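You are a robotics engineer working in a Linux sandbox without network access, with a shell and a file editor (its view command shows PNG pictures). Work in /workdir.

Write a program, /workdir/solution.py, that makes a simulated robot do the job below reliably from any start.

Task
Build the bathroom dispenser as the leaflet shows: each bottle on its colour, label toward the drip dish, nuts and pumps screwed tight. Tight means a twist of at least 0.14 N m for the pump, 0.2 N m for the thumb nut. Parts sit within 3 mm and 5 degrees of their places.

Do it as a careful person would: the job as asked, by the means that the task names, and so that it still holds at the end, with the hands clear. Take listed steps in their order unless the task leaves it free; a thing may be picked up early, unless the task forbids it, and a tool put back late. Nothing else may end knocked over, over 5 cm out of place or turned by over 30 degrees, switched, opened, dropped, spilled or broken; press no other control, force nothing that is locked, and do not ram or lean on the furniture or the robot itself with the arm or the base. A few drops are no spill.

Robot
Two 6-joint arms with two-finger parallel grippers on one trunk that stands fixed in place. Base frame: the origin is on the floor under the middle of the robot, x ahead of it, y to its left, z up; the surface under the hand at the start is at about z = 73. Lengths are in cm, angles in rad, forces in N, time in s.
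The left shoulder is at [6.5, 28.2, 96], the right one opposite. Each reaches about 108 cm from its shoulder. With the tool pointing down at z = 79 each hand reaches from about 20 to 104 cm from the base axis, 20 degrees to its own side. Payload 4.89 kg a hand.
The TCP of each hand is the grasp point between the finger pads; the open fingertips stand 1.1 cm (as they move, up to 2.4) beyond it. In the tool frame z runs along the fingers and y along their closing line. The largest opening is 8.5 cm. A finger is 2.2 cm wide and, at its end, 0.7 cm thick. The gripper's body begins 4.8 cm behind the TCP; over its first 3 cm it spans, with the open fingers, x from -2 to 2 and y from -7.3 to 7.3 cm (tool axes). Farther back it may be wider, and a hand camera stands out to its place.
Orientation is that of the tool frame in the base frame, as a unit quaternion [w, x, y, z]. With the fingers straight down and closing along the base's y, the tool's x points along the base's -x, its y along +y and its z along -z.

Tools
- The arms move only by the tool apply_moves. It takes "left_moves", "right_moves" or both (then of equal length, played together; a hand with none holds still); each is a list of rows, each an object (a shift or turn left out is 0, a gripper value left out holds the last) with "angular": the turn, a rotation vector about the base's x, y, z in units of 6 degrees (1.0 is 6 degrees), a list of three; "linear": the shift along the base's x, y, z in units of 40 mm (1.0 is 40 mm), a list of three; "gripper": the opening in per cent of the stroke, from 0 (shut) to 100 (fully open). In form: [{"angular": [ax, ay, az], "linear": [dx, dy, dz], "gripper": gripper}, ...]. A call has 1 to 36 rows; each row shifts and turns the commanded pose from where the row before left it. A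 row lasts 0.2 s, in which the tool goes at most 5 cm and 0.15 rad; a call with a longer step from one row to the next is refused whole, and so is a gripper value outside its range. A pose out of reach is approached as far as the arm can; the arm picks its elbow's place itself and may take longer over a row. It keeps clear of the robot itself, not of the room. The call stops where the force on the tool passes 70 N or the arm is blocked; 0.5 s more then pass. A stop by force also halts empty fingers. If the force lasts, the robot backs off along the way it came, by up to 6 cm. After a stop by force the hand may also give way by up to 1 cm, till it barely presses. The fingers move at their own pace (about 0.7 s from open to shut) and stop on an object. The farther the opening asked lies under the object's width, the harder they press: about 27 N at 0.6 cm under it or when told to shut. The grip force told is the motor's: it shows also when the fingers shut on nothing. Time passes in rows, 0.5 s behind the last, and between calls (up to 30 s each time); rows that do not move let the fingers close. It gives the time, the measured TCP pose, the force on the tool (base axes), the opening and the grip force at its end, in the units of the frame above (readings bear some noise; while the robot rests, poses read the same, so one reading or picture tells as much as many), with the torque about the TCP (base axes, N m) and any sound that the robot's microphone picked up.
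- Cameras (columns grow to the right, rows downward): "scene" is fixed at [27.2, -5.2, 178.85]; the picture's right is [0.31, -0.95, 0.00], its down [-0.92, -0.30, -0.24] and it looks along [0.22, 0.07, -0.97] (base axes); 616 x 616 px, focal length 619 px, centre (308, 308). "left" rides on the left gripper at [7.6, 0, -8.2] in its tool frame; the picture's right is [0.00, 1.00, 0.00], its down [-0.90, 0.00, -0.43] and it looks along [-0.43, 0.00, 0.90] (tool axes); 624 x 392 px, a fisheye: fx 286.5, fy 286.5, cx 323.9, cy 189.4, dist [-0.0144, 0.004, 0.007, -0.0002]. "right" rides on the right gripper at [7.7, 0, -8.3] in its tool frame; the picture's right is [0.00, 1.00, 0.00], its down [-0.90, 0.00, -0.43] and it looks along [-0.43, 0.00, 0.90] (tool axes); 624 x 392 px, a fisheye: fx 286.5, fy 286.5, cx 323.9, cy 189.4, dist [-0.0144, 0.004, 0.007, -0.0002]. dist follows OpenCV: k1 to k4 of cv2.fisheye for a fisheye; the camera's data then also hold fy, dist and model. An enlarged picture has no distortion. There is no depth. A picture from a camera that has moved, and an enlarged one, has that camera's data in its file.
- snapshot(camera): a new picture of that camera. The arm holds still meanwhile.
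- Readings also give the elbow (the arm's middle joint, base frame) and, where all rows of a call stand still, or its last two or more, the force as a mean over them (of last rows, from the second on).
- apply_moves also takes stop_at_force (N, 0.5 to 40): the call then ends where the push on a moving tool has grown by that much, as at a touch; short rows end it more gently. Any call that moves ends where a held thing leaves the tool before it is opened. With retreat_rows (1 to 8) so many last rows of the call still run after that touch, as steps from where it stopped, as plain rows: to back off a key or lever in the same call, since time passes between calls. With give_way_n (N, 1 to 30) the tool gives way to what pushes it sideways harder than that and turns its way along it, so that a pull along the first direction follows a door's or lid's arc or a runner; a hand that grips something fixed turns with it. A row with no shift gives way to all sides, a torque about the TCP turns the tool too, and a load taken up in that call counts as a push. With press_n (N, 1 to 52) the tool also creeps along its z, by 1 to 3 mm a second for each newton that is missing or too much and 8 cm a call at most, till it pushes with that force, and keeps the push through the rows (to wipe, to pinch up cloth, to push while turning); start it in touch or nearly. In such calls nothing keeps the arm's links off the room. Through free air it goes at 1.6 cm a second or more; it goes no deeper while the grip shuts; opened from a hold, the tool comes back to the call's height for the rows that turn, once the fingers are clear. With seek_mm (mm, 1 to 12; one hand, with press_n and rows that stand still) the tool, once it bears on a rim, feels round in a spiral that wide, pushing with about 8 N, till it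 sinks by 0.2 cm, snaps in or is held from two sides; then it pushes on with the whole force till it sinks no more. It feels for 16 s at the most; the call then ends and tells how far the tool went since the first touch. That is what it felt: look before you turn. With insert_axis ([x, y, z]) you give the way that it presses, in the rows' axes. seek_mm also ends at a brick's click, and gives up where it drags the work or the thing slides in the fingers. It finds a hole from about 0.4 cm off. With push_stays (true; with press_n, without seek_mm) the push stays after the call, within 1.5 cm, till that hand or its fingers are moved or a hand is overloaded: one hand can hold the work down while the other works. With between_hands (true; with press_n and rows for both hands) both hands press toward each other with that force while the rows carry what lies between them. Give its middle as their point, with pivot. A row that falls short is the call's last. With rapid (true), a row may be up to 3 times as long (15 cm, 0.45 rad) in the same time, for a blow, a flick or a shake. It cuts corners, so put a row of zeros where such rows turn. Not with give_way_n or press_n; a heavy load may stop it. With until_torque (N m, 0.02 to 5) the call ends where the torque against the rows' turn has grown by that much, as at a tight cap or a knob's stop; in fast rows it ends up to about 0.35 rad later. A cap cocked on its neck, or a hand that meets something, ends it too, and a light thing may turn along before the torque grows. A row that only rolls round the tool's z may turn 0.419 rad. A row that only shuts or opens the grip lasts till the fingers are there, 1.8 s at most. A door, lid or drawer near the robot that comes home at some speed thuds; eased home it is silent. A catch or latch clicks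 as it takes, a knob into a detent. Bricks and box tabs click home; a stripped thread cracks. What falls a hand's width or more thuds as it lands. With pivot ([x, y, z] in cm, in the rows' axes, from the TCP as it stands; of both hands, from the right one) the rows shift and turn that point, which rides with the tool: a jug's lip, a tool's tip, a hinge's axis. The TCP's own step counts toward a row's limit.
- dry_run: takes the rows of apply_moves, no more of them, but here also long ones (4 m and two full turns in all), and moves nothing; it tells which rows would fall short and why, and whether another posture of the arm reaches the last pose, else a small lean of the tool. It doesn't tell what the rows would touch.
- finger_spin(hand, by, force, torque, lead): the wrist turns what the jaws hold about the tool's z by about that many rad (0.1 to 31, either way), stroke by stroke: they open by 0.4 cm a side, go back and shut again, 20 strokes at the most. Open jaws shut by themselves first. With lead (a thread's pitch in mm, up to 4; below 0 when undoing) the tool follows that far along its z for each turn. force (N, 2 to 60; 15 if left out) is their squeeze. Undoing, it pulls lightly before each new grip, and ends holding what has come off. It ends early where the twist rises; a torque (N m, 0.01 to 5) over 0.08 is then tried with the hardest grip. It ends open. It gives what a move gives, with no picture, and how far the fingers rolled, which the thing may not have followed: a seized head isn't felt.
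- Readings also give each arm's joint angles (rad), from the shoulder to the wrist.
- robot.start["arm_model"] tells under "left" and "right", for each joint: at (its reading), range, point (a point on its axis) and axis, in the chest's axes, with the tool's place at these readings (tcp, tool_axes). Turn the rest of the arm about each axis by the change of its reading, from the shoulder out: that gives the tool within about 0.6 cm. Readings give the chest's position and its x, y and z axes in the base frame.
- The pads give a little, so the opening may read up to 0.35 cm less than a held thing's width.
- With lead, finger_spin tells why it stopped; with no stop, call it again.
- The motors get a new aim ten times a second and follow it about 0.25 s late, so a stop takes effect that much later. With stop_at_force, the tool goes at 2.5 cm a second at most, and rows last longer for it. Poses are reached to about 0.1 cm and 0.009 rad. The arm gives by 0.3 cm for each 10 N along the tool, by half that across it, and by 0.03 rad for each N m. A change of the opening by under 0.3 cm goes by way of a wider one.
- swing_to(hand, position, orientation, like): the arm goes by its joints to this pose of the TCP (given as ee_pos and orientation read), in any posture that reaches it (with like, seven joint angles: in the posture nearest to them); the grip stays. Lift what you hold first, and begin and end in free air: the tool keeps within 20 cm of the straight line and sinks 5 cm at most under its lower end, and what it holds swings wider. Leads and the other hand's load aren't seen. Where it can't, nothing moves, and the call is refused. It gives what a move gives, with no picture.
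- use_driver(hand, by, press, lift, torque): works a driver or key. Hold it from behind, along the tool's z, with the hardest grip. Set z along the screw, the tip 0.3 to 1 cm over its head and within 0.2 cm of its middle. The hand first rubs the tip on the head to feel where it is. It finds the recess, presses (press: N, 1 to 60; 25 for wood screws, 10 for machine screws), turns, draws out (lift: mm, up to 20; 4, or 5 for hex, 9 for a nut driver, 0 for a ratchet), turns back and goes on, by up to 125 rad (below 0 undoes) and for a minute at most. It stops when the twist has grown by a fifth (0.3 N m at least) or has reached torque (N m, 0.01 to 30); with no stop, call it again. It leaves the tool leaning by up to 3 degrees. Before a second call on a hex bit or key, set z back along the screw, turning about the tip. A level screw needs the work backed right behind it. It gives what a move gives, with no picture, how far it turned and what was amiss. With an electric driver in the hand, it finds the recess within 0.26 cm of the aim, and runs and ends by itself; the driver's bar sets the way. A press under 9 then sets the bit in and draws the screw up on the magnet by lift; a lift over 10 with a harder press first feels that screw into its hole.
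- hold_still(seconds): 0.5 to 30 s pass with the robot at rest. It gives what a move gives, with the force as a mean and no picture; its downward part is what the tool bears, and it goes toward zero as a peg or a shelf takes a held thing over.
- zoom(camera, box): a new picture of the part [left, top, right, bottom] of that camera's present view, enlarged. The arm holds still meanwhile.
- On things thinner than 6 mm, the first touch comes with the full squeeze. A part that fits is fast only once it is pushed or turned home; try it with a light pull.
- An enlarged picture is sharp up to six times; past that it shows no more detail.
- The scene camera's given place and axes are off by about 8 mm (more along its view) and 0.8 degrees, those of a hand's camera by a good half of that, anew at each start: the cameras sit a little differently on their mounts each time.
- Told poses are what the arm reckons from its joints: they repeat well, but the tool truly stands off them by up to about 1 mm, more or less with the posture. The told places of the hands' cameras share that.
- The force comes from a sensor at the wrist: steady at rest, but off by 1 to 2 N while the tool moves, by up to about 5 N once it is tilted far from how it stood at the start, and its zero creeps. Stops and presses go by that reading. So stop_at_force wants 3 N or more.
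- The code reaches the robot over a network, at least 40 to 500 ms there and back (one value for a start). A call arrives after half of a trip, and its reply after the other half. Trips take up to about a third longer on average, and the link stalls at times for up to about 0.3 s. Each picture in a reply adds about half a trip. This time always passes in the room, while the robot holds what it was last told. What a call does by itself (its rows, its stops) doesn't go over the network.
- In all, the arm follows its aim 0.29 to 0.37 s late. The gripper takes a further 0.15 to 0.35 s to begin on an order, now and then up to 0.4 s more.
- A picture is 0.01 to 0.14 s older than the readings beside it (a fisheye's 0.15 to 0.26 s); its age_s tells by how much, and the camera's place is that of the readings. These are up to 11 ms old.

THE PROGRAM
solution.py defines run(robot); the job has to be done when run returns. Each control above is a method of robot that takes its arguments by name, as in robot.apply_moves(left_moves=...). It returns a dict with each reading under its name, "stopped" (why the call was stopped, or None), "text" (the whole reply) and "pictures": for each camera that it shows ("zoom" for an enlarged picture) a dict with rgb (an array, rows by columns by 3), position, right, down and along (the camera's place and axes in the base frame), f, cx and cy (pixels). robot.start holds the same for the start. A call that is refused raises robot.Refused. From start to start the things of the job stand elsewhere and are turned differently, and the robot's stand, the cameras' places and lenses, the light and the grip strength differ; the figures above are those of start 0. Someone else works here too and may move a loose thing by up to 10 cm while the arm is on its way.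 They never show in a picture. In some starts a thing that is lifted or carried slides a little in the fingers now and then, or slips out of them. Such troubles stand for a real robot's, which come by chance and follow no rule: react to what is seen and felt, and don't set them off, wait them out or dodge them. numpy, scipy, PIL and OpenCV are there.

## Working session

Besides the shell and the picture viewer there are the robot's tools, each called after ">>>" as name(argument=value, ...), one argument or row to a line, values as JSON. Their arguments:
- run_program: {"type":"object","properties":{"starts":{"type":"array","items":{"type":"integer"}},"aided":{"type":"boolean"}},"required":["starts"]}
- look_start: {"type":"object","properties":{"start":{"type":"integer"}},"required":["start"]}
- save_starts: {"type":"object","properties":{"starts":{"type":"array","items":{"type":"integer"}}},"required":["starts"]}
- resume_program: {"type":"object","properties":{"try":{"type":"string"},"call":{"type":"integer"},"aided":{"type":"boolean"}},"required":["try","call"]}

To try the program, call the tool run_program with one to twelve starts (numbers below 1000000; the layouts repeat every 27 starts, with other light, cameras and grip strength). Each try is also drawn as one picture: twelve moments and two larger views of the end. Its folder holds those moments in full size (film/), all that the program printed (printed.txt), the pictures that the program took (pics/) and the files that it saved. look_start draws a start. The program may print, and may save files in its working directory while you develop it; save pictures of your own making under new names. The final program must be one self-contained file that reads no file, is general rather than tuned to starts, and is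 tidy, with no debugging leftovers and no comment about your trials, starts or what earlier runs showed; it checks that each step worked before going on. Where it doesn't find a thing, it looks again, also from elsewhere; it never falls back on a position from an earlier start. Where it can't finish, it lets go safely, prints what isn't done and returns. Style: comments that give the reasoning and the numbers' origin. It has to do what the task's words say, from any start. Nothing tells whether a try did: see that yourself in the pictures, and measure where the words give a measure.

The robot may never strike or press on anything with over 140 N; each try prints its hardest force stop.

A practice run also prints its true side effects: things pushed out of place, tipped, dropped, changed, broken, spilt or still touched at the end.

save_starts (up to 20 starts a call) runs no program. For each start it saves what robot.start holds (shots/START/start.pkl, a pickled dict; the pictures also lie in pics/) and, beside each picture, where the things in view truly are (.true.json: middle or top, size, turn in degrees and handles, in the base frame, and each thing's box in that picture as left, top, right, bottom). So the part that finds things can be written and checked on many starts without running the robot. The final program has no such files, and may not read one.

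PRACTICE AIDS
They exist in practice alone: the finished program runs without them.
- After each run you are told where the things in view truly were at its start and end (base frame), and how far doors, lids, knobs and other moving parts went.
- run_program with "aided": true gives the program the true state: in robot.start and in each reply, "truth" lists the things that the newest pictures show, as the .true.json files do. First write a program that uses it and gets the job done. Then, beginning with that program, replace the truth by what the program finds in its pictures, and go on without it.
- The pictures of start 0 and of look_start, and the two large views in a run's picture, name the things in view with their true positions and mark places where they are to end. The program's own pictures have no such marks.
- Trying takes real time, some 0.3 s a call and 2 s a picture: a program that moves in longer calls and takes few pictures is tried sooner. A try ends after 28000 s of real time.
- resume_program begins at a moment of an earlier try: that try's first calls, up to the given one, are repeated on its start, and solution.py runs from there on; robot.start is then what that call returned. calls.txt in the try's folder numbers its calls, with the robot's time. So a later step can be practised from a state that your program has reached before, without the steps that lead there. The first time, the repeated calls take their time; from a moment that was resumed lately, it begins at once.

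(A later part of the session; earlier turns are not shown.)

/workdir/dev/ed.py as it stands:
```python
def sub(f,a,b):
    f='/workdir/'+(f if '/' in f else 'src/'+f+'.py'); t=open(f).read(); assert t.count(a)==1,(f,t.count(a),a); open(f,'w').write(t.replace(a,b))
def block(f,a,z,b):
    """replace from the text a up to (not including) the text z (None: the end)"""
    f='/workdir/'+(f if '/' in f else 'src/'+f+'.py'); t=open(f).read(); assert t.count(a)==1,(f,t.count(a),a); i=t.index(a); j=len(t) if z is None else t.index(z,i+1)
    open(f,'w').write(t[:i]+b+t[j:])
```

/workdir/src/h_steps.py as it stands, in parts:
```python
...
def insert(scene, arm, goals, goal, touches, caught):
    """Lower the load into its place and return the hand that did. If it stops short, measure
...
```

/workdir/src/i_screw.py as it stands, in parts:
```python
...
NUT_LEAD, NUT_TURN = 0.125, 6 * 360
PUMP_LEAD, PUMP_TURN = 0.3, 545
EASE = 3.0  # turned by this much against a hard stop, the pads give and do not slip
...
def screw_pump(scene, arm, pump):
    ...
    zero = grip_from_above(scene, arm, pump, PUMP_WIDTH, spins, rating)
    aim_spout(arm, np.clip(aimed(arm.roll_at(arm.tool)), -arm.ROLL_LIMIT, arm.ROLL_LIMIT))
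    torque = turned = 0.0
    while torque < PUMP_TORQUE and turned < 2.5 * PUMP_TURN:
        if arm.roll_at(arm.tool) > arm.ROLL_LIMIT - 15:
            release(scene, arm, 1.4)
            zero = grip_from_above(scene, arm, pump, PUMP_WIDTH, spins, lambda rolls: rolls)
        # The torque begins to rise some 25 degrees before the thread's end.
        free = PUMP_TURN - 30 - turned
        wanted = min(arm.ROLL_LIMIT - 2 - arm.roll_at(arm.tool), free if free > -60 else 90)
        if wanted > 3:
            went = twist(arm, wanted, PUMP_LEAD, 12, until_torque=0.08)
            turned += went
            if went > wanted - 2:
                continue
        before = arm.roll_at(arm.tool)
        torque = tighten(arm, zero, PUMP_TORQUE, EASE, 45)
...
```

```bash
cd /workdir; python3 - <<'E'
import sys; sys.path.insert(0,'dev')
from ed import *
sub('i_screw','PUMP_LEAD, PUMP_TURN = 0.3, 545','PUMP_LEAD, PUMP_TURN = 0.3, 536')
sub('i_screw','free = PUMP_TURN - 30 - turned','free = PUMP_TURN - 25 - turned')
E
cat src/a_geometry.py; awk 'length>120 {print FILENAME": "FNR": "length}' src/*.py; cat dev/build.py; free -m
```

```text
import collections
import copy
import functools
import itertools

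import cv2
import numpy as np
import scipy.spatial
from scipy.optimize import least_squares
from scipy.spatial.transform import Rotation

# ----------------------------------------------------------------------------
# Geometry. Lengths are in cm, angles in degrees unless said otherwise, and a
# pose is a 4 x 4 matrix.
# ----------------------------------------------------------------------------
EX, EY, EZ = np.eye(3)
DOWN = np.diag([-1.0, 1.0, -1.0])  # fingers down, camera on the robot's side


def unit(v):
    v = np.asarray(v, float)
    return v / (np.linalg.norm(v, axis=-1, keepdims=True) + 1e-12)


def turn(axis, degrees):
    return Rotation.from_rotvec(np.radians(degrees) * unit(axis)).as_matrix()


def rotvec(R):
    return Rotation.from_matrix(R).as_rotvec()


def angle_between(a, b):
    return np.degrees(np.arccos(np.clip(unit(a) @ unit(b), -1, 1)))


def wrap(degrees, period=360.0):
    return (degrees + period / 2) % period - period / 2


def pose(p=(0, 0, 0), R=np.eye(3)):
    T = np.eye(4)
    T[:3, :3], T[:3, 3] = R, p
    return T


def upright(x, y, z, yaw=0.0):
    return pose((x, y, z), turn(EZ, yaw))


def inverse(T):
    return pose(-T[:3, :3].T @ T[:3, 3], T[:3, :3].T)


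def shifted(T, d):
    return pose(T[:3, 3] + d, T[:3, :3])


def raised(T, height):
    return shifted(T, height * EZ)


def backed(T, distance):
    """A tool pose drawn back along the fingers."""
    return shifted(T, -distance * T[:3, 2])


def nudged(T, twist):
    """T turned about its own origin by twist[:3] (rad) and shifted by twist[3:]."""
    return pose(T[:3, 3] + twist[3:], Rotation.from_rotvec(twist[:3]).as_matrix() @ T[:3, :3])


def between(A, B, share):
    step = np.r_[rotvec(B[:3, :3] @ A[:3, :3].T), B[:3, 3] - A[:3, 3]]
    return nudged(A, share * step)


def gap(A, B):
    """Distance and angle between two poses."""
    return (np.linalg.norm(A[:3, 3] - B[:3, 3]),
            np.degrees(np.linalg.norm(rotvec(A[:3, :3] @ B[:3, :3].T))))


def carry(T, points):
    return np.asarray(points, float) @ T[:3, :3].T + T[:3, 3]


def carry_all(poses, points):
    return points @ np.swapaxes(poses[:, :3, :3], 1, 2) + poses[:, None, :3, 3]


def poses_from(positions, rotations):
    poses = np.tile(np.eye(4), (len(rotations), 1, 1))
    poses[:, :3, :3], poses[:, :3, 3] = rotations, positions
    return poses


def heading(v):
    return np.degrees(np.arctan2(v[1], v[0]))


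def yaw_of(T):
    return heading(T[:3, 0])


def tilt_of(T):
    return angle_between(T[:3, 2], EZ)


def frame(z, x):
    """The rotation with this z axis whose x axis is nearest to x."""
    z = unit(z)
    x = unit(x - (x @ z) * z)
    return np.column_stack([x, np.cross(z, x), z])


def grid(*axes):
    return np.array(list(itertools.product(*axes)), float)


def span(half, step):
    n = int(np.ceil(half / step - 1e-9))
    return np.linspace(-half, half, 2 * n + 1)


class Solid:
    """A box, or a cylinder along its own z, given by its pose and half sizes."""

    def __init__(self, T, half, is_round=False):
        self.T, self.half, self.is_round = T, np.asarray(half, float), is_round

    def at(self, T):
        return Solid(T @ self.T, self.half, self.is_round)

    def local(self, points):
        return (points - self.T[:3, 3]) @ self.T[:3, :3]

    def distance(self, points):
        q = np.abs(self.local(points))
        if self.is_round:
            q = np.stack([np.hypot(q[..., 0], q[..., 1]), q[..., 2]], -1) - self.half[1:]
        else:
            q = q - self.half
        return np.linalg.norm(np.maximum(q, 0), axis=-1) + np.minimum(q.max(-1), 0)

    def hides(self, eye, points, grow):
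        """Which sight lines from the eye to the points pass through the solid."""
        half = np.maximum(self.half + grow, 1e-3)
        o = self.local(eye)
        d = self.local(points) - o
        if ((o > half) & (d.min(0) + o > half) | (o < -half) & (d.max(0) + o < -half)).any():
            return np.zeros(len(d), bool)
        d[np.abs(d) < 1e-9] = 1e-9
        a, b = (-half - o) / d, (half - o) / d
        enter, leave = np.minimum(a, b).max(1), np.maximum(a, b).min(1)
        if self.is_round:
            dd = (d[:, :2] ** 2).sum(1)
            middle = -(d[:, :2] @ o[:2]) / dd
            square = middle ** 2 - (o[:2] @ o[:2] - half[0] ** 2) / dd
            root = np.where(square > 0, np.sqrt(np.abs(square)), -1e9)
            enter, leave = np.maximum(enter, middle - root), np.minimum(leave, middle + root)
        return np.maximum(enter, 0) < np.minimum(leave, 1)

    def skin(self, step):
        """Points on the surface, at most `step` apart."""
        ax = [np.linspace(-h, h, int(np.ceil(2 * h / step)) + 1) for h in self.half]
        if self.is_round:
            r = self.half[0]
            a = np.linspace(0, 2 * np.pi, max(8, int(2 * np.pi * r / step) + 1), endpoint=False)
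            points = [(r * np.cos(t), r * np.sin(t), z) for t in a for z in ax[2]]
            points += [q for q in grid(ax[0], ax[1], ax[2][[0, -1]]) if np.hypot(*q[:2]) < r]
        else:
            points = grid(*ax)
            points = points[(np.abs(points) > self.half - 1e-6).any(1)]
        return carry(self.T, points)


def box(x, y, z):
    """A box from its ranges along the three axes."""
    low, high = np.sort([x, y, z]).T
    return Solid(pose((low + high) / 2), (high - low) / 2)


def cylinder(radius, z, x=0.0, y=0.0):
    return Solid(pose((x, y, (z[0] + z[1]) / 2)), (radius, radius, abs(z[1] - z[0]) / 2), True)


def rod(p, q, radius):
    p, q = np.asarray(p, float), np.asarray(q, float)
    R = frame(q - p, np.array([0.53, 0.71, 0.46]))  # any x axis that is not along the rod
    return Solid(pose((p + q) / 2, R), (radius, radius, np.linalg.norm(q - p) / 2), True)


# An edge is a row of samples (point, tangent, radius). With a radius, the point lies on the axis
# of a rounded edge or a rod, and the picture shows the outline at that distance to one side.
def line(p, q, radius=0.0, step=0.25):
    p, q = np.asarray(p, float), np.asarray(q, float)
    n = max(2, int(np.linalg.norm(q - p) / step))
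    points = p + np.outer((np.arange(n) + 0.5) / n, q - p)
    sides = (radius, -radius) if radius else (0.0,)
    return np.vstack([np.c_[points, np.tile(unit(q - p), (n, 1)), np.full(n, r)] for r in sides])


def rectangle(hx, hy, z, x=0.0, y=0.0, radius=0.0, step=0.25):
    c = [np.array([x + i * hx, y + j * hy, z]) for i, j in ((1, 1), (-1, 1), (-1, -1), (1, -1))]
    return np.vstack([line(c[i - 1], c[i], radius, step) for i in range(4)])


def circle(radius, z, x=0.0, y=0.0, step=0.15):
    a = np.linspace(0, 2 * np.pi, max(16, int(2 * np.pi * radius / step)), endpoint=False)
    c, s, o = np.cos(a), np.sin(a), np.zeros(len(a))
    return np.c_[x + radius * c, y + radius * s, z + o, -s, c, o, o]


class Shape:
    """A part's model: solids, which hide and collide, and the edges that pictures show."""

    def __init__(self, solids, edges):
        self.solids, self.edges = solids, np.vstack(edges)
        self.skin = functools.cache(lambda step: np.vstack([s.skin(step) for s in solids]))
        low, high = self.skin(1.0).min(0), self.skin(1.0).max(0)
        self.middle, self.radius = (low + high) / 2, np.linalg.norm(high - low) / 2
        self.levers = np.sqrt(self.radius ** 2 - ((high - low) / 2) ** 2)  # its reach round each axis

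    def at(self, T):
        return [s.at(T) for s in self.solids]

    def turned(self, R):
        """The pose that turns the shape about its middle."""
        return pose(self.middle - R @ self.middle, R)

    def edges_at(self, T):
        return np.c_[carry(T, self.edges[:, :3]), self.edges[:, 3:6] @ T[:3, :3].T, self.edges[:, 6]]


def joined(*pieces):
    """One shape from several, each given with its pose."""
    return Shape([solid for shape, T in pieces for solid in shape.at(T)], [shape.edges_at(T) for shape, T in pieces])
src/f_scene.py: 24: 123
src/f_scene.py: 238: 121
src/f_scene.py: 312: 128
src/f_scene.py: 396: 123
src/g_plan.py: 25: 121
src/g_plan.py: 98: 123
src/g_plan.py: 184: 121
src/i_screw.py: 132: 121
"""python3 dev/build.py [R=runs/NNN/stateN.pkl] [extra dev files...] : src/*.py (+extras) -> solution.py"""
import glob,sys
t=''.join(open(f).read() for f in sorted(glob.glob('/workdir/src/*.py')))
for f in sys.argv[1:]:
    t+='\n\n'+(f"RESUME = '/workdir/{f[2:]}'" if f.startswith('R=') else open('/workdir/dev/'+f).read())
compile(t,'solution.py','exec')
open('/workdir/solution.py','w').write(t); print(len(t.split('\n')),'lines')
               total        used        free      shared  buff/cache   available
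Mem:            3984         369        3379          13         470        3615
Swap:              0           0           0
```

```bash
cd /workdir && ls && wc -l src/*.py && cat dev/build.py && cat dev/ev.sh
```

```text
dev
pics
runs
shots
solution.py
src
start0
   238 src/a_geometry.py
   135 src/b_models.py
   236 src/c_fit.py
   281 src/d_arm.py
   418 src/e_find.py
   509 src/f_scene.py
   242 src/g_plan.py
   374 src/h_steps.py
   155 src/i_screw.py
    63 src/z_run.py
  2651 total
"""python3 dev/build.py [R=runs/NNN/stateN.pkl] [extra dev files...] : src/*.py (+extras) -> solution.py"""
import glob,sys
t=''.join(open(f).read() for f in sorted(glob.glob('/workdir/src/*.py')))
for f in sys.argv[1:]:
    t+='\n\n'+(f"RESUME = '/workdir/{f[2:]}'" if f.startswith('R=') else open('/workdir/dev/'+f).read())
compile(t,'solution.py','exec')
open('/workdir/solution.py','w').write(t); print(len(t.split('\n')),'lines')
#!/bin/bash
# dev/ev.sh run... : the events of runs, one line each
for r in "$@"; do echo "== $r"; grep -v "^   " /workdir/runs/$r/log.txt | cut -c1-110 | grep -v " sits " | tr '\n' '|' | sed 's/The //g; s/STATE /@/g; s/! Trying again, since /!/g; s/; lifting it to try again.//g; s/ did not go home//g; s/ degrees//g; s/ N m//g; s/ holds//g'; echo; done
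```

```bash
cd /workdir && cat src/a_geometry.py src/b_models.py src/c_fit.py
```

```text
import collections
import copy
import functools
import itertools

import cv2
import numpy as np
import scipy.spatial
from scipy.optimize import least_squares
from scipy.spatial.transform import Rotation

# ----------------------------------------------------------------------------
# Geometry. Lengths are in cm, angles in degrees unless said otherwise, and a
# pose is a 4 x 4 matrix.
# ----------------------------------------------------------------------------
EX, EY, EZ = np.eye(3)
DOWN = np.diag([-1.0, 1.0, -1.0])  # fingers down, camera on the robot's side


def unit(v):
    v = np.asarray(v, float)
    return v / (np.linalg.norm(v, axis=-1, keepdims=True) + 1e-12)


def turn(axis, degrees):
    return Rotation.from_rotvec(np.radians(degrees) * unit(axis)).as_matrix()


def rotvec(R):
    return Rotation.from_matrix(R).as_rotvec()


def angle_between(a, b):
    return np.degrees(np.arccos(np.clip(unit(a) @ unit(b), -1, 1)))


def wrap(degrees, period=360.0):
    return (degrees + period / 2) % period - period / 2


def pose(p=(0, 0, 0), R=np.eye(3)):
    T = np.eye(4)
    T[:3, :3], T[:3, 3] = R, p
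    return T


def upright(x, y, z, yaw=0.0):
    return pose((x, y, z), turn(EZ, yaw))


def inverse(T):
    return pose(-T[:3, :3].T @ T[:3, 3], T[:3, :3].T)


def shifted(T, d):
    return pose(T[:3, 3] + d, T[:3, :3])


def raised(T, height):
    return shifted(T, height * EZ)


def backed(T, distance):
    """A tool pose drawn back along the fingers."""
    return shifted(T, -distance * T[:3, 2])


def nudged(T, twist):
    """T turned about its own origin by twist[:3] (rad) and shifted by twist[3:]."""
    return pose(T[:3, 3] + twist[3:], Rotation.from_rotvec(twist[:3]).as_matrix() @ T[:3, :3])


def between(A, B, share):
    step = np.r_[rotvec(B[:3, :3] @ A[:3, :3].T), B[:3, 3] - A[:3, 3]]
    return nudged(A, share * step)


def gap(A, B):
    """Distance and angle between two poses."""
    return (np.linalg.norm(A[:3, 3] - B[:3, 3]),
            np.degrees(np.linalg.norm(rotvec(A[:3, :3] @ B[:3, :3].T))))


def carry(T, points):
    return np.asarray(points, float) @ T[:3, :3].T + T[:3, 3]


def carry_all(poses, points):
    return points @ np.swapaxes(poses[:, :3, :3], 1, 2) + poses[:, None, :3, 3]


def poses_from(positions, rotations):
    poses = np.tile(np.eye(4), (len(rotations), 1, 1))
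    poses[:, :3, :3], poses[:, :3, 3] = rotations, positions
    return poses


def heading(v):
    return np.degrees(np.arctan2(v[1], v[0]))


def yaw_of(T):
    return heading(T[:3, 0])


def tilt_of(T):
    return angle_between(T[:3, 2], EZ)


def frame(z, x):
    """The rotation with this z axis whose x axis is nearest to x."""
    z = unit(z)
    x = unit(x - (x @ z) * z)
    return np.column_stack([x, np.cross(z, x), z])


def grid(*axes):
    return np.array(list(itertools.product(*axes)), float)


def span(half, step):
    n = int(np.ceil(half / step - 1e-9))
    return np.linspace(-half, half, 2 * n + 1)


class Solid:
    """A box, or a cylinder along its own z, given by its pose and half sizes."""

    def __init__(self, T, half, is_round=False):
        self.T, self.half, self.is_round = T, np.asarray(half, float), is_round

    def at(self, T):
        return Solid(T @ self.T, self.half, self.is_round)

    def local(self, points):
        return (points - self.T[:3, 3]) @ self.T[:3, :3]

    def distance(self, points):
        q = np.abs(self.local(points))
        if self.is_round:
            q = np.stack([np.hypot(q[..., 0], q[..., 1]), q[..., 2]], -1) - self.half[1:]
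        else:
            q = q - self.half
        return np.linalg.norm(np.maximum(q, 0), axis=-1) + np.minimum(q.max(-1), 0)

    def hides(self, eye, points, grow):
        """Which sight lines from the eye to the points pass through the solid."""
        half = np.maximum(self.half + grow, 1e-3)
        o = self.local(eye)
        d = self.local(points) - o
        if ((o > half) & (d.min(0) + o > half) | (o < -half) & (d.max(0) + o < -half)).any():
            return np.zeros(len(d), bool)
        d[np.abs(d) < 1e-9] = 1e-9
        a, b = (-half - o) / d, (half - o) / d
        enter, leave = np.minimum(a, b).max(1), np.maximum(a, b).min(1)
        if self.is_round:
            dd = (d[:, :2] ** 2).sum(1)
            middle = -(d[:, :2] @ o[:2]) / dd
            square = middle ** 2 - (o[:2] @ o[:2] - half[0] ** 2) / dd
            root = np.where(square > 0, np.sqrt(np.abs(square)), -1e9)
            enter, leave = np.maximum(enter, middle - root), np.minimum(leave, middle + root)
        return np.maximum(enter, 0) < np.minimum(leave, 1)

    def skin(self, step):
        """Points on the surface, at most `step` apart."""
        ax = [np.linspace(-h, h, int(np.ceil(2 * h / step)) + 1) for h in self.half]
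        if self.is_round:
            r = self.half[0]
            a = np.linspace(0, 2 * np.pi, max(8, int(2 * np.pi * r / step) + 1), endpoint=False)
            points = [(r * np.cos(t), r * np.sin(t), z) for t in a for z in ax[2]]
            points += [q for q in grid(ax[0], ax[1], ax[2][[0, -1]]) if np.hypot(*q[:2]) < r]
        else:
            points = grid(*ax)
            points = points[(np.abs(points) > self.half - 1e-6).any(1)]
        return carry(self.T, points)


def box(x, y, z):
    """A box from its ranges along the three axes."""
    low, high = np.sort([x, y, z]).T
    return Solid(pose((low + high) / 2), (high - low) / 2)


def cylinder(radius, z, x=0.0, y=0.0):
    return Solid(pose((x, y, (z[0] + z[1]) / 2)), (radius, radius, abs(z[1] - z[0]) / 2), True)


def rod(p, q, radius):
    p, q = np.asarray(p, float), np.asarray(q, float)
    R = frame(q - p, np.array([0.53, 0.71, 0.46]))  # any x axis that is not along the rod
    return Solid(pose((p + q) / 2, R), (radius, radius, np.linalg.norm(q - p) / 2), True)


# An edge is a row of samples (point, tangent, radius). With a radius, the point lies on the axis
# of a rounded edge or a rod, and the picture shows the outline at that distance to one side.
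def line(p, q, radius=0.0, step=0.25):
    p, q = np.asarray(p, float), np.asarray(q, float)
    n = max(2, int(np.linalg.norm(q - p) / step))
    points = p + np.outer((np.arange(n) + 0.5) / n, q - p)
    sides = (radius, -radius) if radius else (0.0,)
    return np.vstack([np.c_[points, np.tile(unit(q - p), (n, 1)), np.full(n, r)] for r in sides])


def rectangle(hx, hy, z, x=0.0, y=0.0, radius=0.0, step=0.25):
    c = [np.array([x + i * hx, y + j * hy, z]) for i, j in ((1, 1), (-1, 1), (-1, -1), (1, -1))]
    return np.vstack([line(c[i - 1], c[i], radius, step) for i in range(4)])


def circle(radius, z, x=0.0, y=0.0, step=0.15):
    a = np.linspace(0, 2 * np.pi, max(16, int(2 * np.pi * radius / step)), endpoint=False)
    c, s, o = np.cos(a), np.sin(a), np.zeros(len(a))
    return np.c_[x + radius * c, y + radius * s, z + o, -s, c, o, o]


class Shape:
    """A part's model: solids, which hide and collide, and the edges that pictures show."""

    def __init__(self, solids, edges):
        self.solids, self.edges = solids, np.vstack(edges)
        self.skin = functools.cache(lambda step: np.vstack([s.skin(step) for s in solids]))
        low, high = self.skin(1.0).min(0), self.skin(1.0).max(0)
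        self.middle, self.radius = (low + high) / 2, np.linalg.norm(high - low) / 2
        self.levers = np.sqrt(self.radius ** 2 - ((high - low) / 2) ** 2)  # its reach round each axis

    def at(self, T):
        return [s.at(T) for s in self.solids]

    def turned(self, R):
        """The pose that turns the shape about its middle."""
        return pose(self.middle - R @ self.middle, R)

    def edges_at(self, T):
        return np.c_[carry(T, self.edges[:, :3]), self.edges[:, 3:6] @ T[:3, :3].T, self.edges[:, 6]]


def joined(*pieces):
    """One shape from several, each given with its pose."""
    return Shape([solid for shape, T in pieces for solid in shape.at(T)], [shape.edges_at(T) for shape, T in pieces])


# ----------------------------------------------------------------------------
# Models. The sizes were measured by fitting these edges to calibrated pictures.
# Each origin is the middle of the underside, unless said otherwise.
# ----------------------------------------------------------------------------
def walls(hx, hy, thickness, z, x=0.0, y=0.0):
    return [wall for s in (-1, 1) for wall in (
        box((x + s * hx, x + s * (hx - thickness)), (y - hy, y + hy), z),
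        box((x - hx, x + hx), (y + s * hy, y + s * (hy - thickness)), z))]


def rim(hx, hy, thickness, z, x=0.0, y=0.0):
    return np.vstack([rectangle(hx - inset, hy - inset, z, x, y) for inset in (0, thickness)])


def block(hx, hy, height):
    """The solid and the twelve edges of a block."""
    uprights = [line((x, y, 0), (x, y, height)) for x, y in grid((-hx, hx), (-hy, hy))]
    return (box((-hx, hx), (-hy, hy), (0, height)),
            np.vstack([rectangle(hx, hy, 0), rectangle(hx, hy, height), *uprights]))


# The base's x runs from the dish to the bottles, its y along the row of bottles.
PLATE, ROW_X, DISH_X = 2.0, 2.6, -3.5
POCKET_Y, POST_Y = (6.0, 0.0, -6.0), (11.6, -11.6)
POST_TOP, SLEEVE_HEIGHT, BAR_THICKNESS, NECK_TOP = 14.4, 10.5, 0.8, 12.8
BAR_Z = PLATE + SLEEVE_HEIGHT
NECK_OVERLAP = 0.9  # a pump's collar goes this far over the neck before it rests on the thread
NUT_WIDTH, PUMP_WIDTH = 2.65, 3.25

BASE = Shape(
    [box((-6, 6), (-13.5, 13.5), (0, PLATE)), *walls(2.18, 8.88, 0.19, (PLATE, 2.7), DISH_X),
     *[wall for y in POCKET_Y for wall in walls(2.68, 2.68, 0.14, (PLATE, 3.3), ROW_X, y)],
     *[cylinder(0.38, (PLATE, POST_TOP - 0.1), ROW_X, y) for y in POST_Y]],
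    [rectangle(5.98, 13.47, PLATE, step=0.4), rim(2.18, 8.88, 0.19, 2.7, DISH_X),
     *[rim(2.68, 2.68, 0.14, 3.3, ROW_X, y) for y in POCKET_Y],
     *[rectangle(2.0, 2.0, PLATE, ROW_X, y) for y in POCKET_Y],
     *[line((ROW_X, y, PLATE), (ROW_X, y, 13), 0.38) for y in POST_Y],
     *[circle(0.29, POST_TOP, ROW_X, y) for y in POST_Y]])

DISH = Shape([*walls(1.8, 8.5, 0.27, (0, 1.8)), box((-1.8, 1.8), (-8.5, 8.5), (0, 0.25))],
             [rim(1.8, 8.5, 0.27, 1.8), rectangle(1.8, 8.5, 0, step=0.5), rectangle(1.53, 8.23, 0.25, step=0.5)])

# The body is 4.6 square with edges rounded by 0.3; the label is on its -x face.
BOTTLE = Shape(
    [box((-2.0, 2.0), (-2.3, 2.3), (0.3, 10.1)), box((-2.3, 2.3), (-2.0, 2.0), (0.3, 10.1)),
     box((-2.0, 2.0), (-2.0, 2.0), (0, 10.4)), cylinder(1.2, (10.4, 12.65))],
    [rectangle(2.0, 2.0, 10.1, radius=0.3), rectangle(2.0, 2.0, 0.3, radius=0.3),
     *[line((x, y, 0.5), (x, y, 10), 0.3) for x, y in grid((-2.0, 2.0), (-2.0, 2.0))],
     circle(0.87, NECK_TOP), circle(1.2, 12.66), line((0, 0, 10.6), (0, 0, 12.6), 1.2)])

SLEEVE = Shape([cylinder(0.875, (0, SLEEVE_HEIGHT))],
               [*[circle(r, z) for r in (0.875, 0.56) for z in (0, SLEEVE_HEIGHT)],
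                line((0, 0, 0.1), (0, 0, SLEEVE_HEIGHT - 0.1), 0.875)])

BAR = Shape([block(2.1, 13.0, BAR_THICKNESS)[0]],
            [block(2.1, 13.0, BAR_THICKNESS)[1],
             *[circle(1.36, z, 0, y) for y in POCKET_Y for z in (0, BAR_THICKNESS)],
             *[circle(0.47, z, 0, y, 0.1) for y in POST_Y for z in (0, BAR_THICKNESS)]])

NUT = Shape([cylinder(1.32, (0, 1.39)), cylinder(0.9, (1.39, 1.74))],
            [circle(1.3, 0), circle(1.3, 1.39), circle(1.04, 1.39), circle(0.9, 1.74),
             line((0, 0, 0.1), (0, 0, 1.3), 1.32, 0.15)])

# The pump's origin is the middle of its collar's lower rim; its spout points along x.
TUBE_LENGTH = 8.85
PUMP_SOLIDS = [cylinder(1.62, (0, 1.8)), cylinder(0.26, (-TUBE_LENGTH, 0)), cylinder(0.45, (1.8, 3.2)),
               cylinder(1.18, (3.2, 4.4)), rod((1.1, 0, 4.05), (3.35, 0, 4.05), 0.38)]
PUMP_TOP = Shape(PUMP_SOLIDS[:-1], [
    circle(1.62, 0), circle(1.62, 1.8), line((0, 0, 0.1), (0, 0, 1.7), 1.62, 0.15),
    line((0, 0, 1.9), (0, 0, 3.1), 0.45, 0.15),
    circle(1.18, 3.2), circle(1.18, 4.4), line((0, 0, 3.3), (0, 0, 4.3), 1.18, 0.15)])
PUMP_BODY = Shape(PUMP_SOLIDS[:-1], [line((0, 0, -8.6), (0, 0, 0), 0.26), circle(0.15, -TUBE_LENGTH), PUMP_TOP.edges])
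SPOUT = Shape(PUMP_SOLIDS, [line((1.2, 0, 4.05), (3.2, 0, 4.05), 0.38, 0.1),
                            line((3.35, -0.25, 4.05), (3.35, 0.25, 4.05), step=0.1),
                            line((3.35, 0, 3.8), (3.35, 0, 4.3), step=0.1)])
PUMP = Shape(PUMP_SOLIDS, [PUMP_BODY.edges, SPOUT.edges])

# What else stands near the job: the holders of the pumps, the sleeves and the bar, and the leaflet.
RACK_HEIGHT, BOARD_HEIGHT, PEG_HEIGHT, STAND_HEIGHT = 9.4, 0.8, 4.0, 1.2
RACK = Shape([block(11.0, 2.0, RACK_HEIGHT)[0], box((-12.6, 12.6), (-1.6, 1.6), (0, 0.3))],
             [block(11.0, 2.0, RACK_HEIGHT)[1], *[circle(0.4, RACK_HEIGHT, x) for x in (-7.5, 0, 7.5)]])
BOARD = [box((-6, 6), (-2, 2), (-BOARD_HEIGHT, 0)), *[cylinder(0.45, (0, PEG_HEIGHT), x) for x in (-3.5, 3.5)]]
STAND = [box((-0.85, 0.85), (-9, 9), (-STAND_HEIGHT, -0.7)),
         *[box((-2.85, 2.85), (y - 0.55, y + 0.55), (-STAND_HEIGHT, 0)) for y in (-9.2, 9.2)]]
# An A3 sheet that leans back by 30 degrees; the origin lies under its lower edge.
SHEET = pose((0, 0, 0.6), turn(EY, 30))
LEAFLET = Shape([box((0, 0.3), (-21, 21), (-0.6, 29.7)).at(SHEET), box((1, 15), (-21, 21), (0, 1))],
                [line(*carry(SHEET, ends), step=0.5) for ends in (
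                    [(0, -21, 0), (0, 21, 0)], [(0, -21, 0), (0, -21, 12)], [(0, 21, 0), (0, 21, 12)])])

FULL_OPENING = 8.53


def fingertip(opening):
    """How far the tips stand beyond the TCP: they swing forward on an arc as they shut."""
    return np.interp(opening, (0, 3.4, 6.0, FULL_OPENING), (2.4, 2.28, 1.88, 1.1))


def gripper_solids(opening):
    """The hand in the tool frame, from the fingertips back; the last two carry the camera."""
    h, tip = opening / 2, fingertip(opening)
    root, knuckle = tip - 3.75, 6.3 + 0.12 * opening
    fingers = [box((-x, x), (s * h, s * y), z) for x, y, z in (
        (1.1, h + 0.9, (tip - 1.2, tip)), (1.1, h + 1.25, (root, tip - 1.2)),
        (1.4, h + 2.3, (root - 1.0, root)), (1.95, min(h + 4.2, knuckle), (-4.8, root - 1.0)))
        for s in (-1, 1)]
    return fingers + [box((-1.95, 1.95), (-knuckle, knuckle), (-9.3, -4.8)),
                      cylinder(3.9, (-16, -8.0)), box((-5.3, -3), (-2.5, 2.5), (-12.2, -7.8)),
                      box((3, 7), (-1.5, 1.5), (-15, -10)), box((6.0, 10), (-2.3, 2.3), (-12, -7.6))]


@functools.cache
def gripper_skin(opening):
    """Points on the hand, and the room each wants: the fingers are known best."""
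    solids = gripper_solids(opening)
    steps = [0.4] * 2 + [0.6] * 2 + [0.8] * 4 + [1.3] * 5
    skins = [solid.skin(step) for solid, step in zip(solids, steps)]
    room = [np.full(len(skin), 0.6 * (step - 0.4)) for skin, step in zip(skins, steps)]
    return np.vstack(skins), np.concatenate(room)


def clearance(points, solids, room=0.0, far=3.0):
    """For each row of points the least distance to the solids, less the points' room."""
    result, room = np.full(len(points), far), np.broadcast_to(room, points.shape[1])
    reach = far + room.max()
    low, high = points.min(1) - reach, points.max(1) + reach
    for solid in solids:
        middle, half = solid.T[:3, 3], np.abs(solid.T[:3, :3]) @ solid.half
        rows = np.flatnonzero(((low < middle + half) & (high > middle - half)).all(1))
        if len(rows):
            i, j = np.nonzero((np.abs(points[rows] - middle) < half + reach).all(2))
            np.minimum.at(result, rows[i], solid.distance(points[rows[i], j]) - room[j])
    return result


# ----------------------------------------------------------------------------
# Pictures, and fitting a model's edges to them
# ----------------------------------------------------------------------------
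class View:
    """One enlarged (hence undistorted) picture of a hand camera."""

    def __init__(self, picture, arm):
        # On a log scale an edge is as strong in shade as in full light; the offset keeps
        # the grain of black areas down.
        self.tone = cv2.GaussianBlur(np.log(np.ascontiguousarray(picture["rgb"], np.float32) + 25), (0, 0), 1.0)
        self.f, self.centre = picture["f"], np.array([picture["cx"], picture["cy"]])
        self.told = pose(picture["position"], frame(np.array(picture["along"], float),
                                                    np.array(picture["right"], float)))
        self.arm = arm  # it holds the calibration, which so reaches earlier views too
        self.hand = []  # the robot's solids that may be in the way
        self.tool = None  # where the hand stood
        self.fresh = None  # if set, only the edges within this mask count

    @property
    def T(self):
        return shifted(self.told @ self.arm.mount, self.arm.offset)

    @property
    def eye(self):
        return self.T[:3, 3]

    def project(self, points):
        T = self.T
        X = (points - T[:3, 3]) @ T[:3, :3]
        depth = np.maximum(X[..., 2], 1e-3)
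        return self.centre + self.f * X[..., :2] / depth[..., None], depth

    def sees(self, points, solids=(), border=3):
        uv, depth = self.project(points)
        seen = (depth > 2) & (uv > border).all(1) & (uv < np.array(self.tone.shape[1::-1]) - border).all(1)
        # Other things count as a little larger, since they are known less well.
        for solid in (*self.hand, *solids):
            if seen.any():
                seen[seen] = ~solid.hides(self.eye, points[seen], 0.12)
        return seen

    def homography(self, origin, step=1.0):
        """From steps along x and y, on the level plane through the origin, to pixels."""
        K = np.array([[self.f, 0, self.centre[0]], [0, self.f, self.centre[1]], [0, 0, 1]])
        return K @ self.T[:3, :3].T @ np.c_[step * EX, step * EY, origin - self.eye]

    def silhouette(self, solids):
        mask = np.zeros(self.tone.shape[:2], np.uint8)
        for solid in solids:
            uv, depth = self.project(solid.skin(2.0))
            if (depth > 1).any():
                hull = cv2.convexHull(np.clip(uv[depth > 1], -5000, 5000).astype(np.int32))
                cv2.fillConvexPoly(mask, hull, 1)
        return cv2.dilate(mask, np.ones((9, 9)))

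    def free(self):
        """1 where the robot's own hands do not fill the picture."""
        return 1 - self.silhouette(self.hand)

    def changes_since(self, earlier, table, solids):
        """This view with only those edges that differ from an earlier picture from the same
        place, or that lie on the solids."""
        H = earlier.homography(table * EZ) @ np.linalg.inv(self.homography(table * EZ))
        old = cv2.warpPerspective(earlier.tone, H, self.tone.shape[1::-1], borderMode=cv2.BORDER_REPLICATE,
                                  flags=cv2.INTER_LINEAR | cv2.WARP_INVERSE_MAP)
        new = self.tone - np.median(self.tone - old, axis=(0, 1))
        # The hand comes back to within 1 mm, so what stands tall may shift by 2 px.
        near = np.ones((5, 5))
        excess = np.maximum(new - cv2.dilate(old, near), cv2.erode(old, near) - new).max(2)
        view = copy.copy(self)
        view.fresh = cv2.dilate((excess > 0.05).astype(np.uint8), np.ones((9, 9))) | self.silhouette(solids)
        return view

    def gradient(self):
        """Direction (rad) and strength (0 to 1) of the edge at each pixel."""
        gx, gy = (cv2.Sobel(self.tone, cv2.CV_32F, *d) / 8 for d in ((1, 0), (0, 1)))
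        a, b = (gx * gx - gy * gy).sum(2), (2 * gx * gy).sum(2)
        square = np.hypot(a, b)
        # Only the crest of an edge counts, or strong edges would be wider than faint ones.
        crest = square / (cv2.dilate(square, np.ones((3, 3))) + 1e-9)
        strength = crest * square / (square + 0.025 ** 2) * self.free
        return np.arctan2(b, a) / 2, strength if self.fresh is None else strength * self.fresh

    def read(self, image, uv, border=cv2.BORDER_REPLICATE):
        uv = np.asarray(uv, np.float32)
        flat = uv.reshape(-1, 2)
        flat = np.pad(flat, ((0, -len(flat) % 1024), (0, 0))).reshape(-1, 1024, 2)
        out = cv2.remap(image, flat, None, cv2.INTER_LINEAR, borderMode=border)
        return out.reshape(-1, *image.shape[2:])[:uv.size // 2].reshape(uv.shape[:-1] + image.shape[2:])


def outline(shape, T, view, others=()):
    """The points and tangents of the shape's edges that this view should show."""
    P, tangent = carry(T, shape.edges[:, :3]), shape.edges[:, 3:6] @ T[:3, :3].T
    P = P + shape.edges[:, 6:] * unit(np.cross(tangent, P - view.eye))
    seen = view.sees(P, others) & (np.abs((unit(P - view.eye) * tangent).sum(1)) < 0.97)
    for solid in shape.at(T):
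        if seen.any():
            seen[seen] = ~solid.hides(view.eye, P[seen], -0.02)
    return P[seen], tangent[seen]


class Scan:
    """Edge strength along short lines across a model's outline in one view.

    Sample i moves along its line by slope[i] . dP pixels when its point moves by dP, so any
    small change of pose can be rated by looking up these lines alone.
    """

    def __init__(self, shape, T, view, reach, others=()):
        self.view = view
        self.P, tangent = outline(shape, T, view, others)
        self.count = len(self.P)
        if not self.count:
            return
        uv, depth = view.project(self.P)
        along = unit(view.project(self.P + 0.01 * tangent)[0] - uv)
        self.across = across = np.c_[-along[:, 1], along[:, 0]]
        self.slope = np.stack([((view.project(self.P + 0.01 * e)[0] - uv) * across).sum(1) / 0.01
                               for e in np.eye(3)], 1)
        self.scale = view.f / np.median(depth)  # pixels per cm
        self.half = int(reach * self.scale) + 4
        steps = np.arange(-self.half - 1, self.half + 2)
        lines = uv[:, None] + steps[None, :, None] * across[:, None]
        tone = sum(view.read(view.tone, lines + k * along[:, None]) for k in (-2.5, 0, 2.5)) / 3
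        slope = np.linalg.norm(tone[:, 2:] - tone[:, :-2], axis=2) / 2
        # Grain gives slopes of about 0.005 per pixel, the faintest true edges about 0.02.
        self.strength = slope ** 2 / (slope ** 2 + 0.02 ** 2)
        if view.fresh is not None:
            self.strength *= view.read(view.fresh, lines[:, 1:-1])
        left, mid, right = slope[:, :-2], slope[:, 1:-1], slope[:, 2:]
        is_peak = (mid > left) & (mid >= right) & (mid > 0.008)
        vertex = (left - right) / (2 * np.minimum(left - 2 * mid + right, -1e-9))
        self.peaks = np.where(is_peak, steps[2:-2] + vertex, 1e4)
        self.weights = np.where(is_peak, self.strength[:, 1:-1], 0)

    def jacobian(self, origin):
        return np.c_[np.cross(self.P - origin, self.slope), self.slope]

    def rate(self, shifts, blur):
        """The summed edge strength for each row of pixel shifts, with a tolerance of `blur` cm."""
        sigma = max(blur * self.scale, 1.0)
        table = np.pad(self.weights, ((0, 0), (1, 1)))
        soft = table.copy()
        for k in range(1, int(2 * sigma) + 1):
            w = np.exp(-0.5 * (k / sigma) ** 2)
            soft[:, k:] = np.maximum(soft[:, k:], w * table[:, :-k])
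            soft[:, :-k] = np.maximum(soft[:, :-k], w * table[:, k:])
        index = np.clip(np.rint(shifts).astype(int) + self.half, 0, 2 * self.half)
        return soft[np.arange(self.count), index].sum(-1)

    def match(self, shift, blur):
        """For each sample the offset of its likeliest edge, and the trust in it."""
        sigma = max(blur * self.scale, 0.8)
        trust = self.weights * np.exp(-0.5 * ((self.peaks - shift[:, None]) / sigma) ** 2)
        rows, best = np.arange(self.count), trust.argmax(1)
        return np.where(trust[rows, best] > 1e-6, self.peaks[rows, best], shift), trust[rows, best]


def scan_all(shape, T, views, reach, others=()):
    scans = [Scan(shape, T, v, reach, others) for v in views]
    return [s for s in scans if s.count >= 8]


def settle(scans, jacobians, spread, start, blurs):
    """Least squares on the edges, with ever less tolerance, under a prior of this spread."""
    x = np.array(start, float)
    for blur in blurs:
        for _ in range(3):
            A, b = np.diag(1 / spread ** 2), np.zeros(len(x))
            for scan, J in zip(scans, jacobians):
                offset, trust = scan.match(J @ x, blur)
                # Neighbouring samples share their errors, so each counts as 2 px or 1 mm off.
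                w = trust / (4 + (0.1 * scan.scale) ** 2)
                A += (J * w[:, None]).T @ J
                b += J.T @ (w * offset)
            x = np.linalg.solve(A, b)
    return x


def support(scans, blur=0.05):
    """The share of the expected outline that the pictures bear out."""
    trust = [s.match(np.zeros(s.count), blur)[1] for s in scans]
    return np.concatenate(trust).mean() if trust else 0.0


def fit(shape, T, views, spread, search=None, others=(), axes=np.eye(3)):
    """Refine a pose on the views' edges; return it with its support.

    `spread` is how far it may be off: three turns (degrees) and three shifts along `axes`.
    `search` has the same form and gives the ranges that are first tried out in steps.
    """
    to_rad = np.r_[np.full(3, np.pi / 180), np.ones(3)]
    spread = np.maximum(np.asarray(spread, float) * to_rad, 1e-6)
    basis = np.kron(np.eye(2), axes)
    size = np.linalg.norm(shape.edges[:, :3], axis=1).mean()
    lever = np.r_[np.full(3, size), np.ones(3)]
    if search is not None:
        ranges = np.asarray(search, float) * to_rad * lever
        step = 0.08
        while np.prod(2 * np.ceil(ranges / step) + 1) > 12000:
            step *= 1.15
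        tries = grid(*[span(r, step) for r in ranges]) / lever
        scans = scan_all(shape, T, views, np.linalg.norm(ranges) + 0.2, others)
        if not scans:
            return T, 0.0
        score = sum(s.rate(tries.astype(np.float32) @ (s.jacobian(T[:3, 3]) @ basis).T.astype(np.float32), 0.6 * step)
                    for s in scans)
        T = nudged(T, basis @ tries[score.argmax()])
    for blurs in ((0.12, 0.07), (0.05, 0.03)):
        scans = scan_all(shape, T, views, 0.45, others)
        if not scans:
            return T, 0.0
        T = nudged(T, basis @ settle(scans, [s.jacobian(T[:3, 3]) @ basis for s in scans],
                                     spread, np.zeros(6), blurs))
    return T, support(scan_all(shape, T, views, 0.2, others))


def fit_near(shape, T, views, spread, searches, others, axes=np.eye(3)):
    """Fit from the expected pose, and from farther off only where that is clearly better:
    parallel edges, as on a thin wall, are easily taken for each other."""
    best = fit(shape, T, views, spread, None, others, axes)
    for search in searches:
        if best[1] < 0.7:
            far = fit(shape, T, views, spread, search, others, axes)
            best = far if far[1] > best[1] + 0.06 else best
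    return best


def merit(shape, T, views, others):
    """Like the support, but summed: of two readings of a picture the one that explains more wins."""
    return sum((scan.match(np.zeros(scan.count), 0.06)[1] - 0.3).sum()
               for scan in scan_all(shape, T, views, 0.2, others))
```

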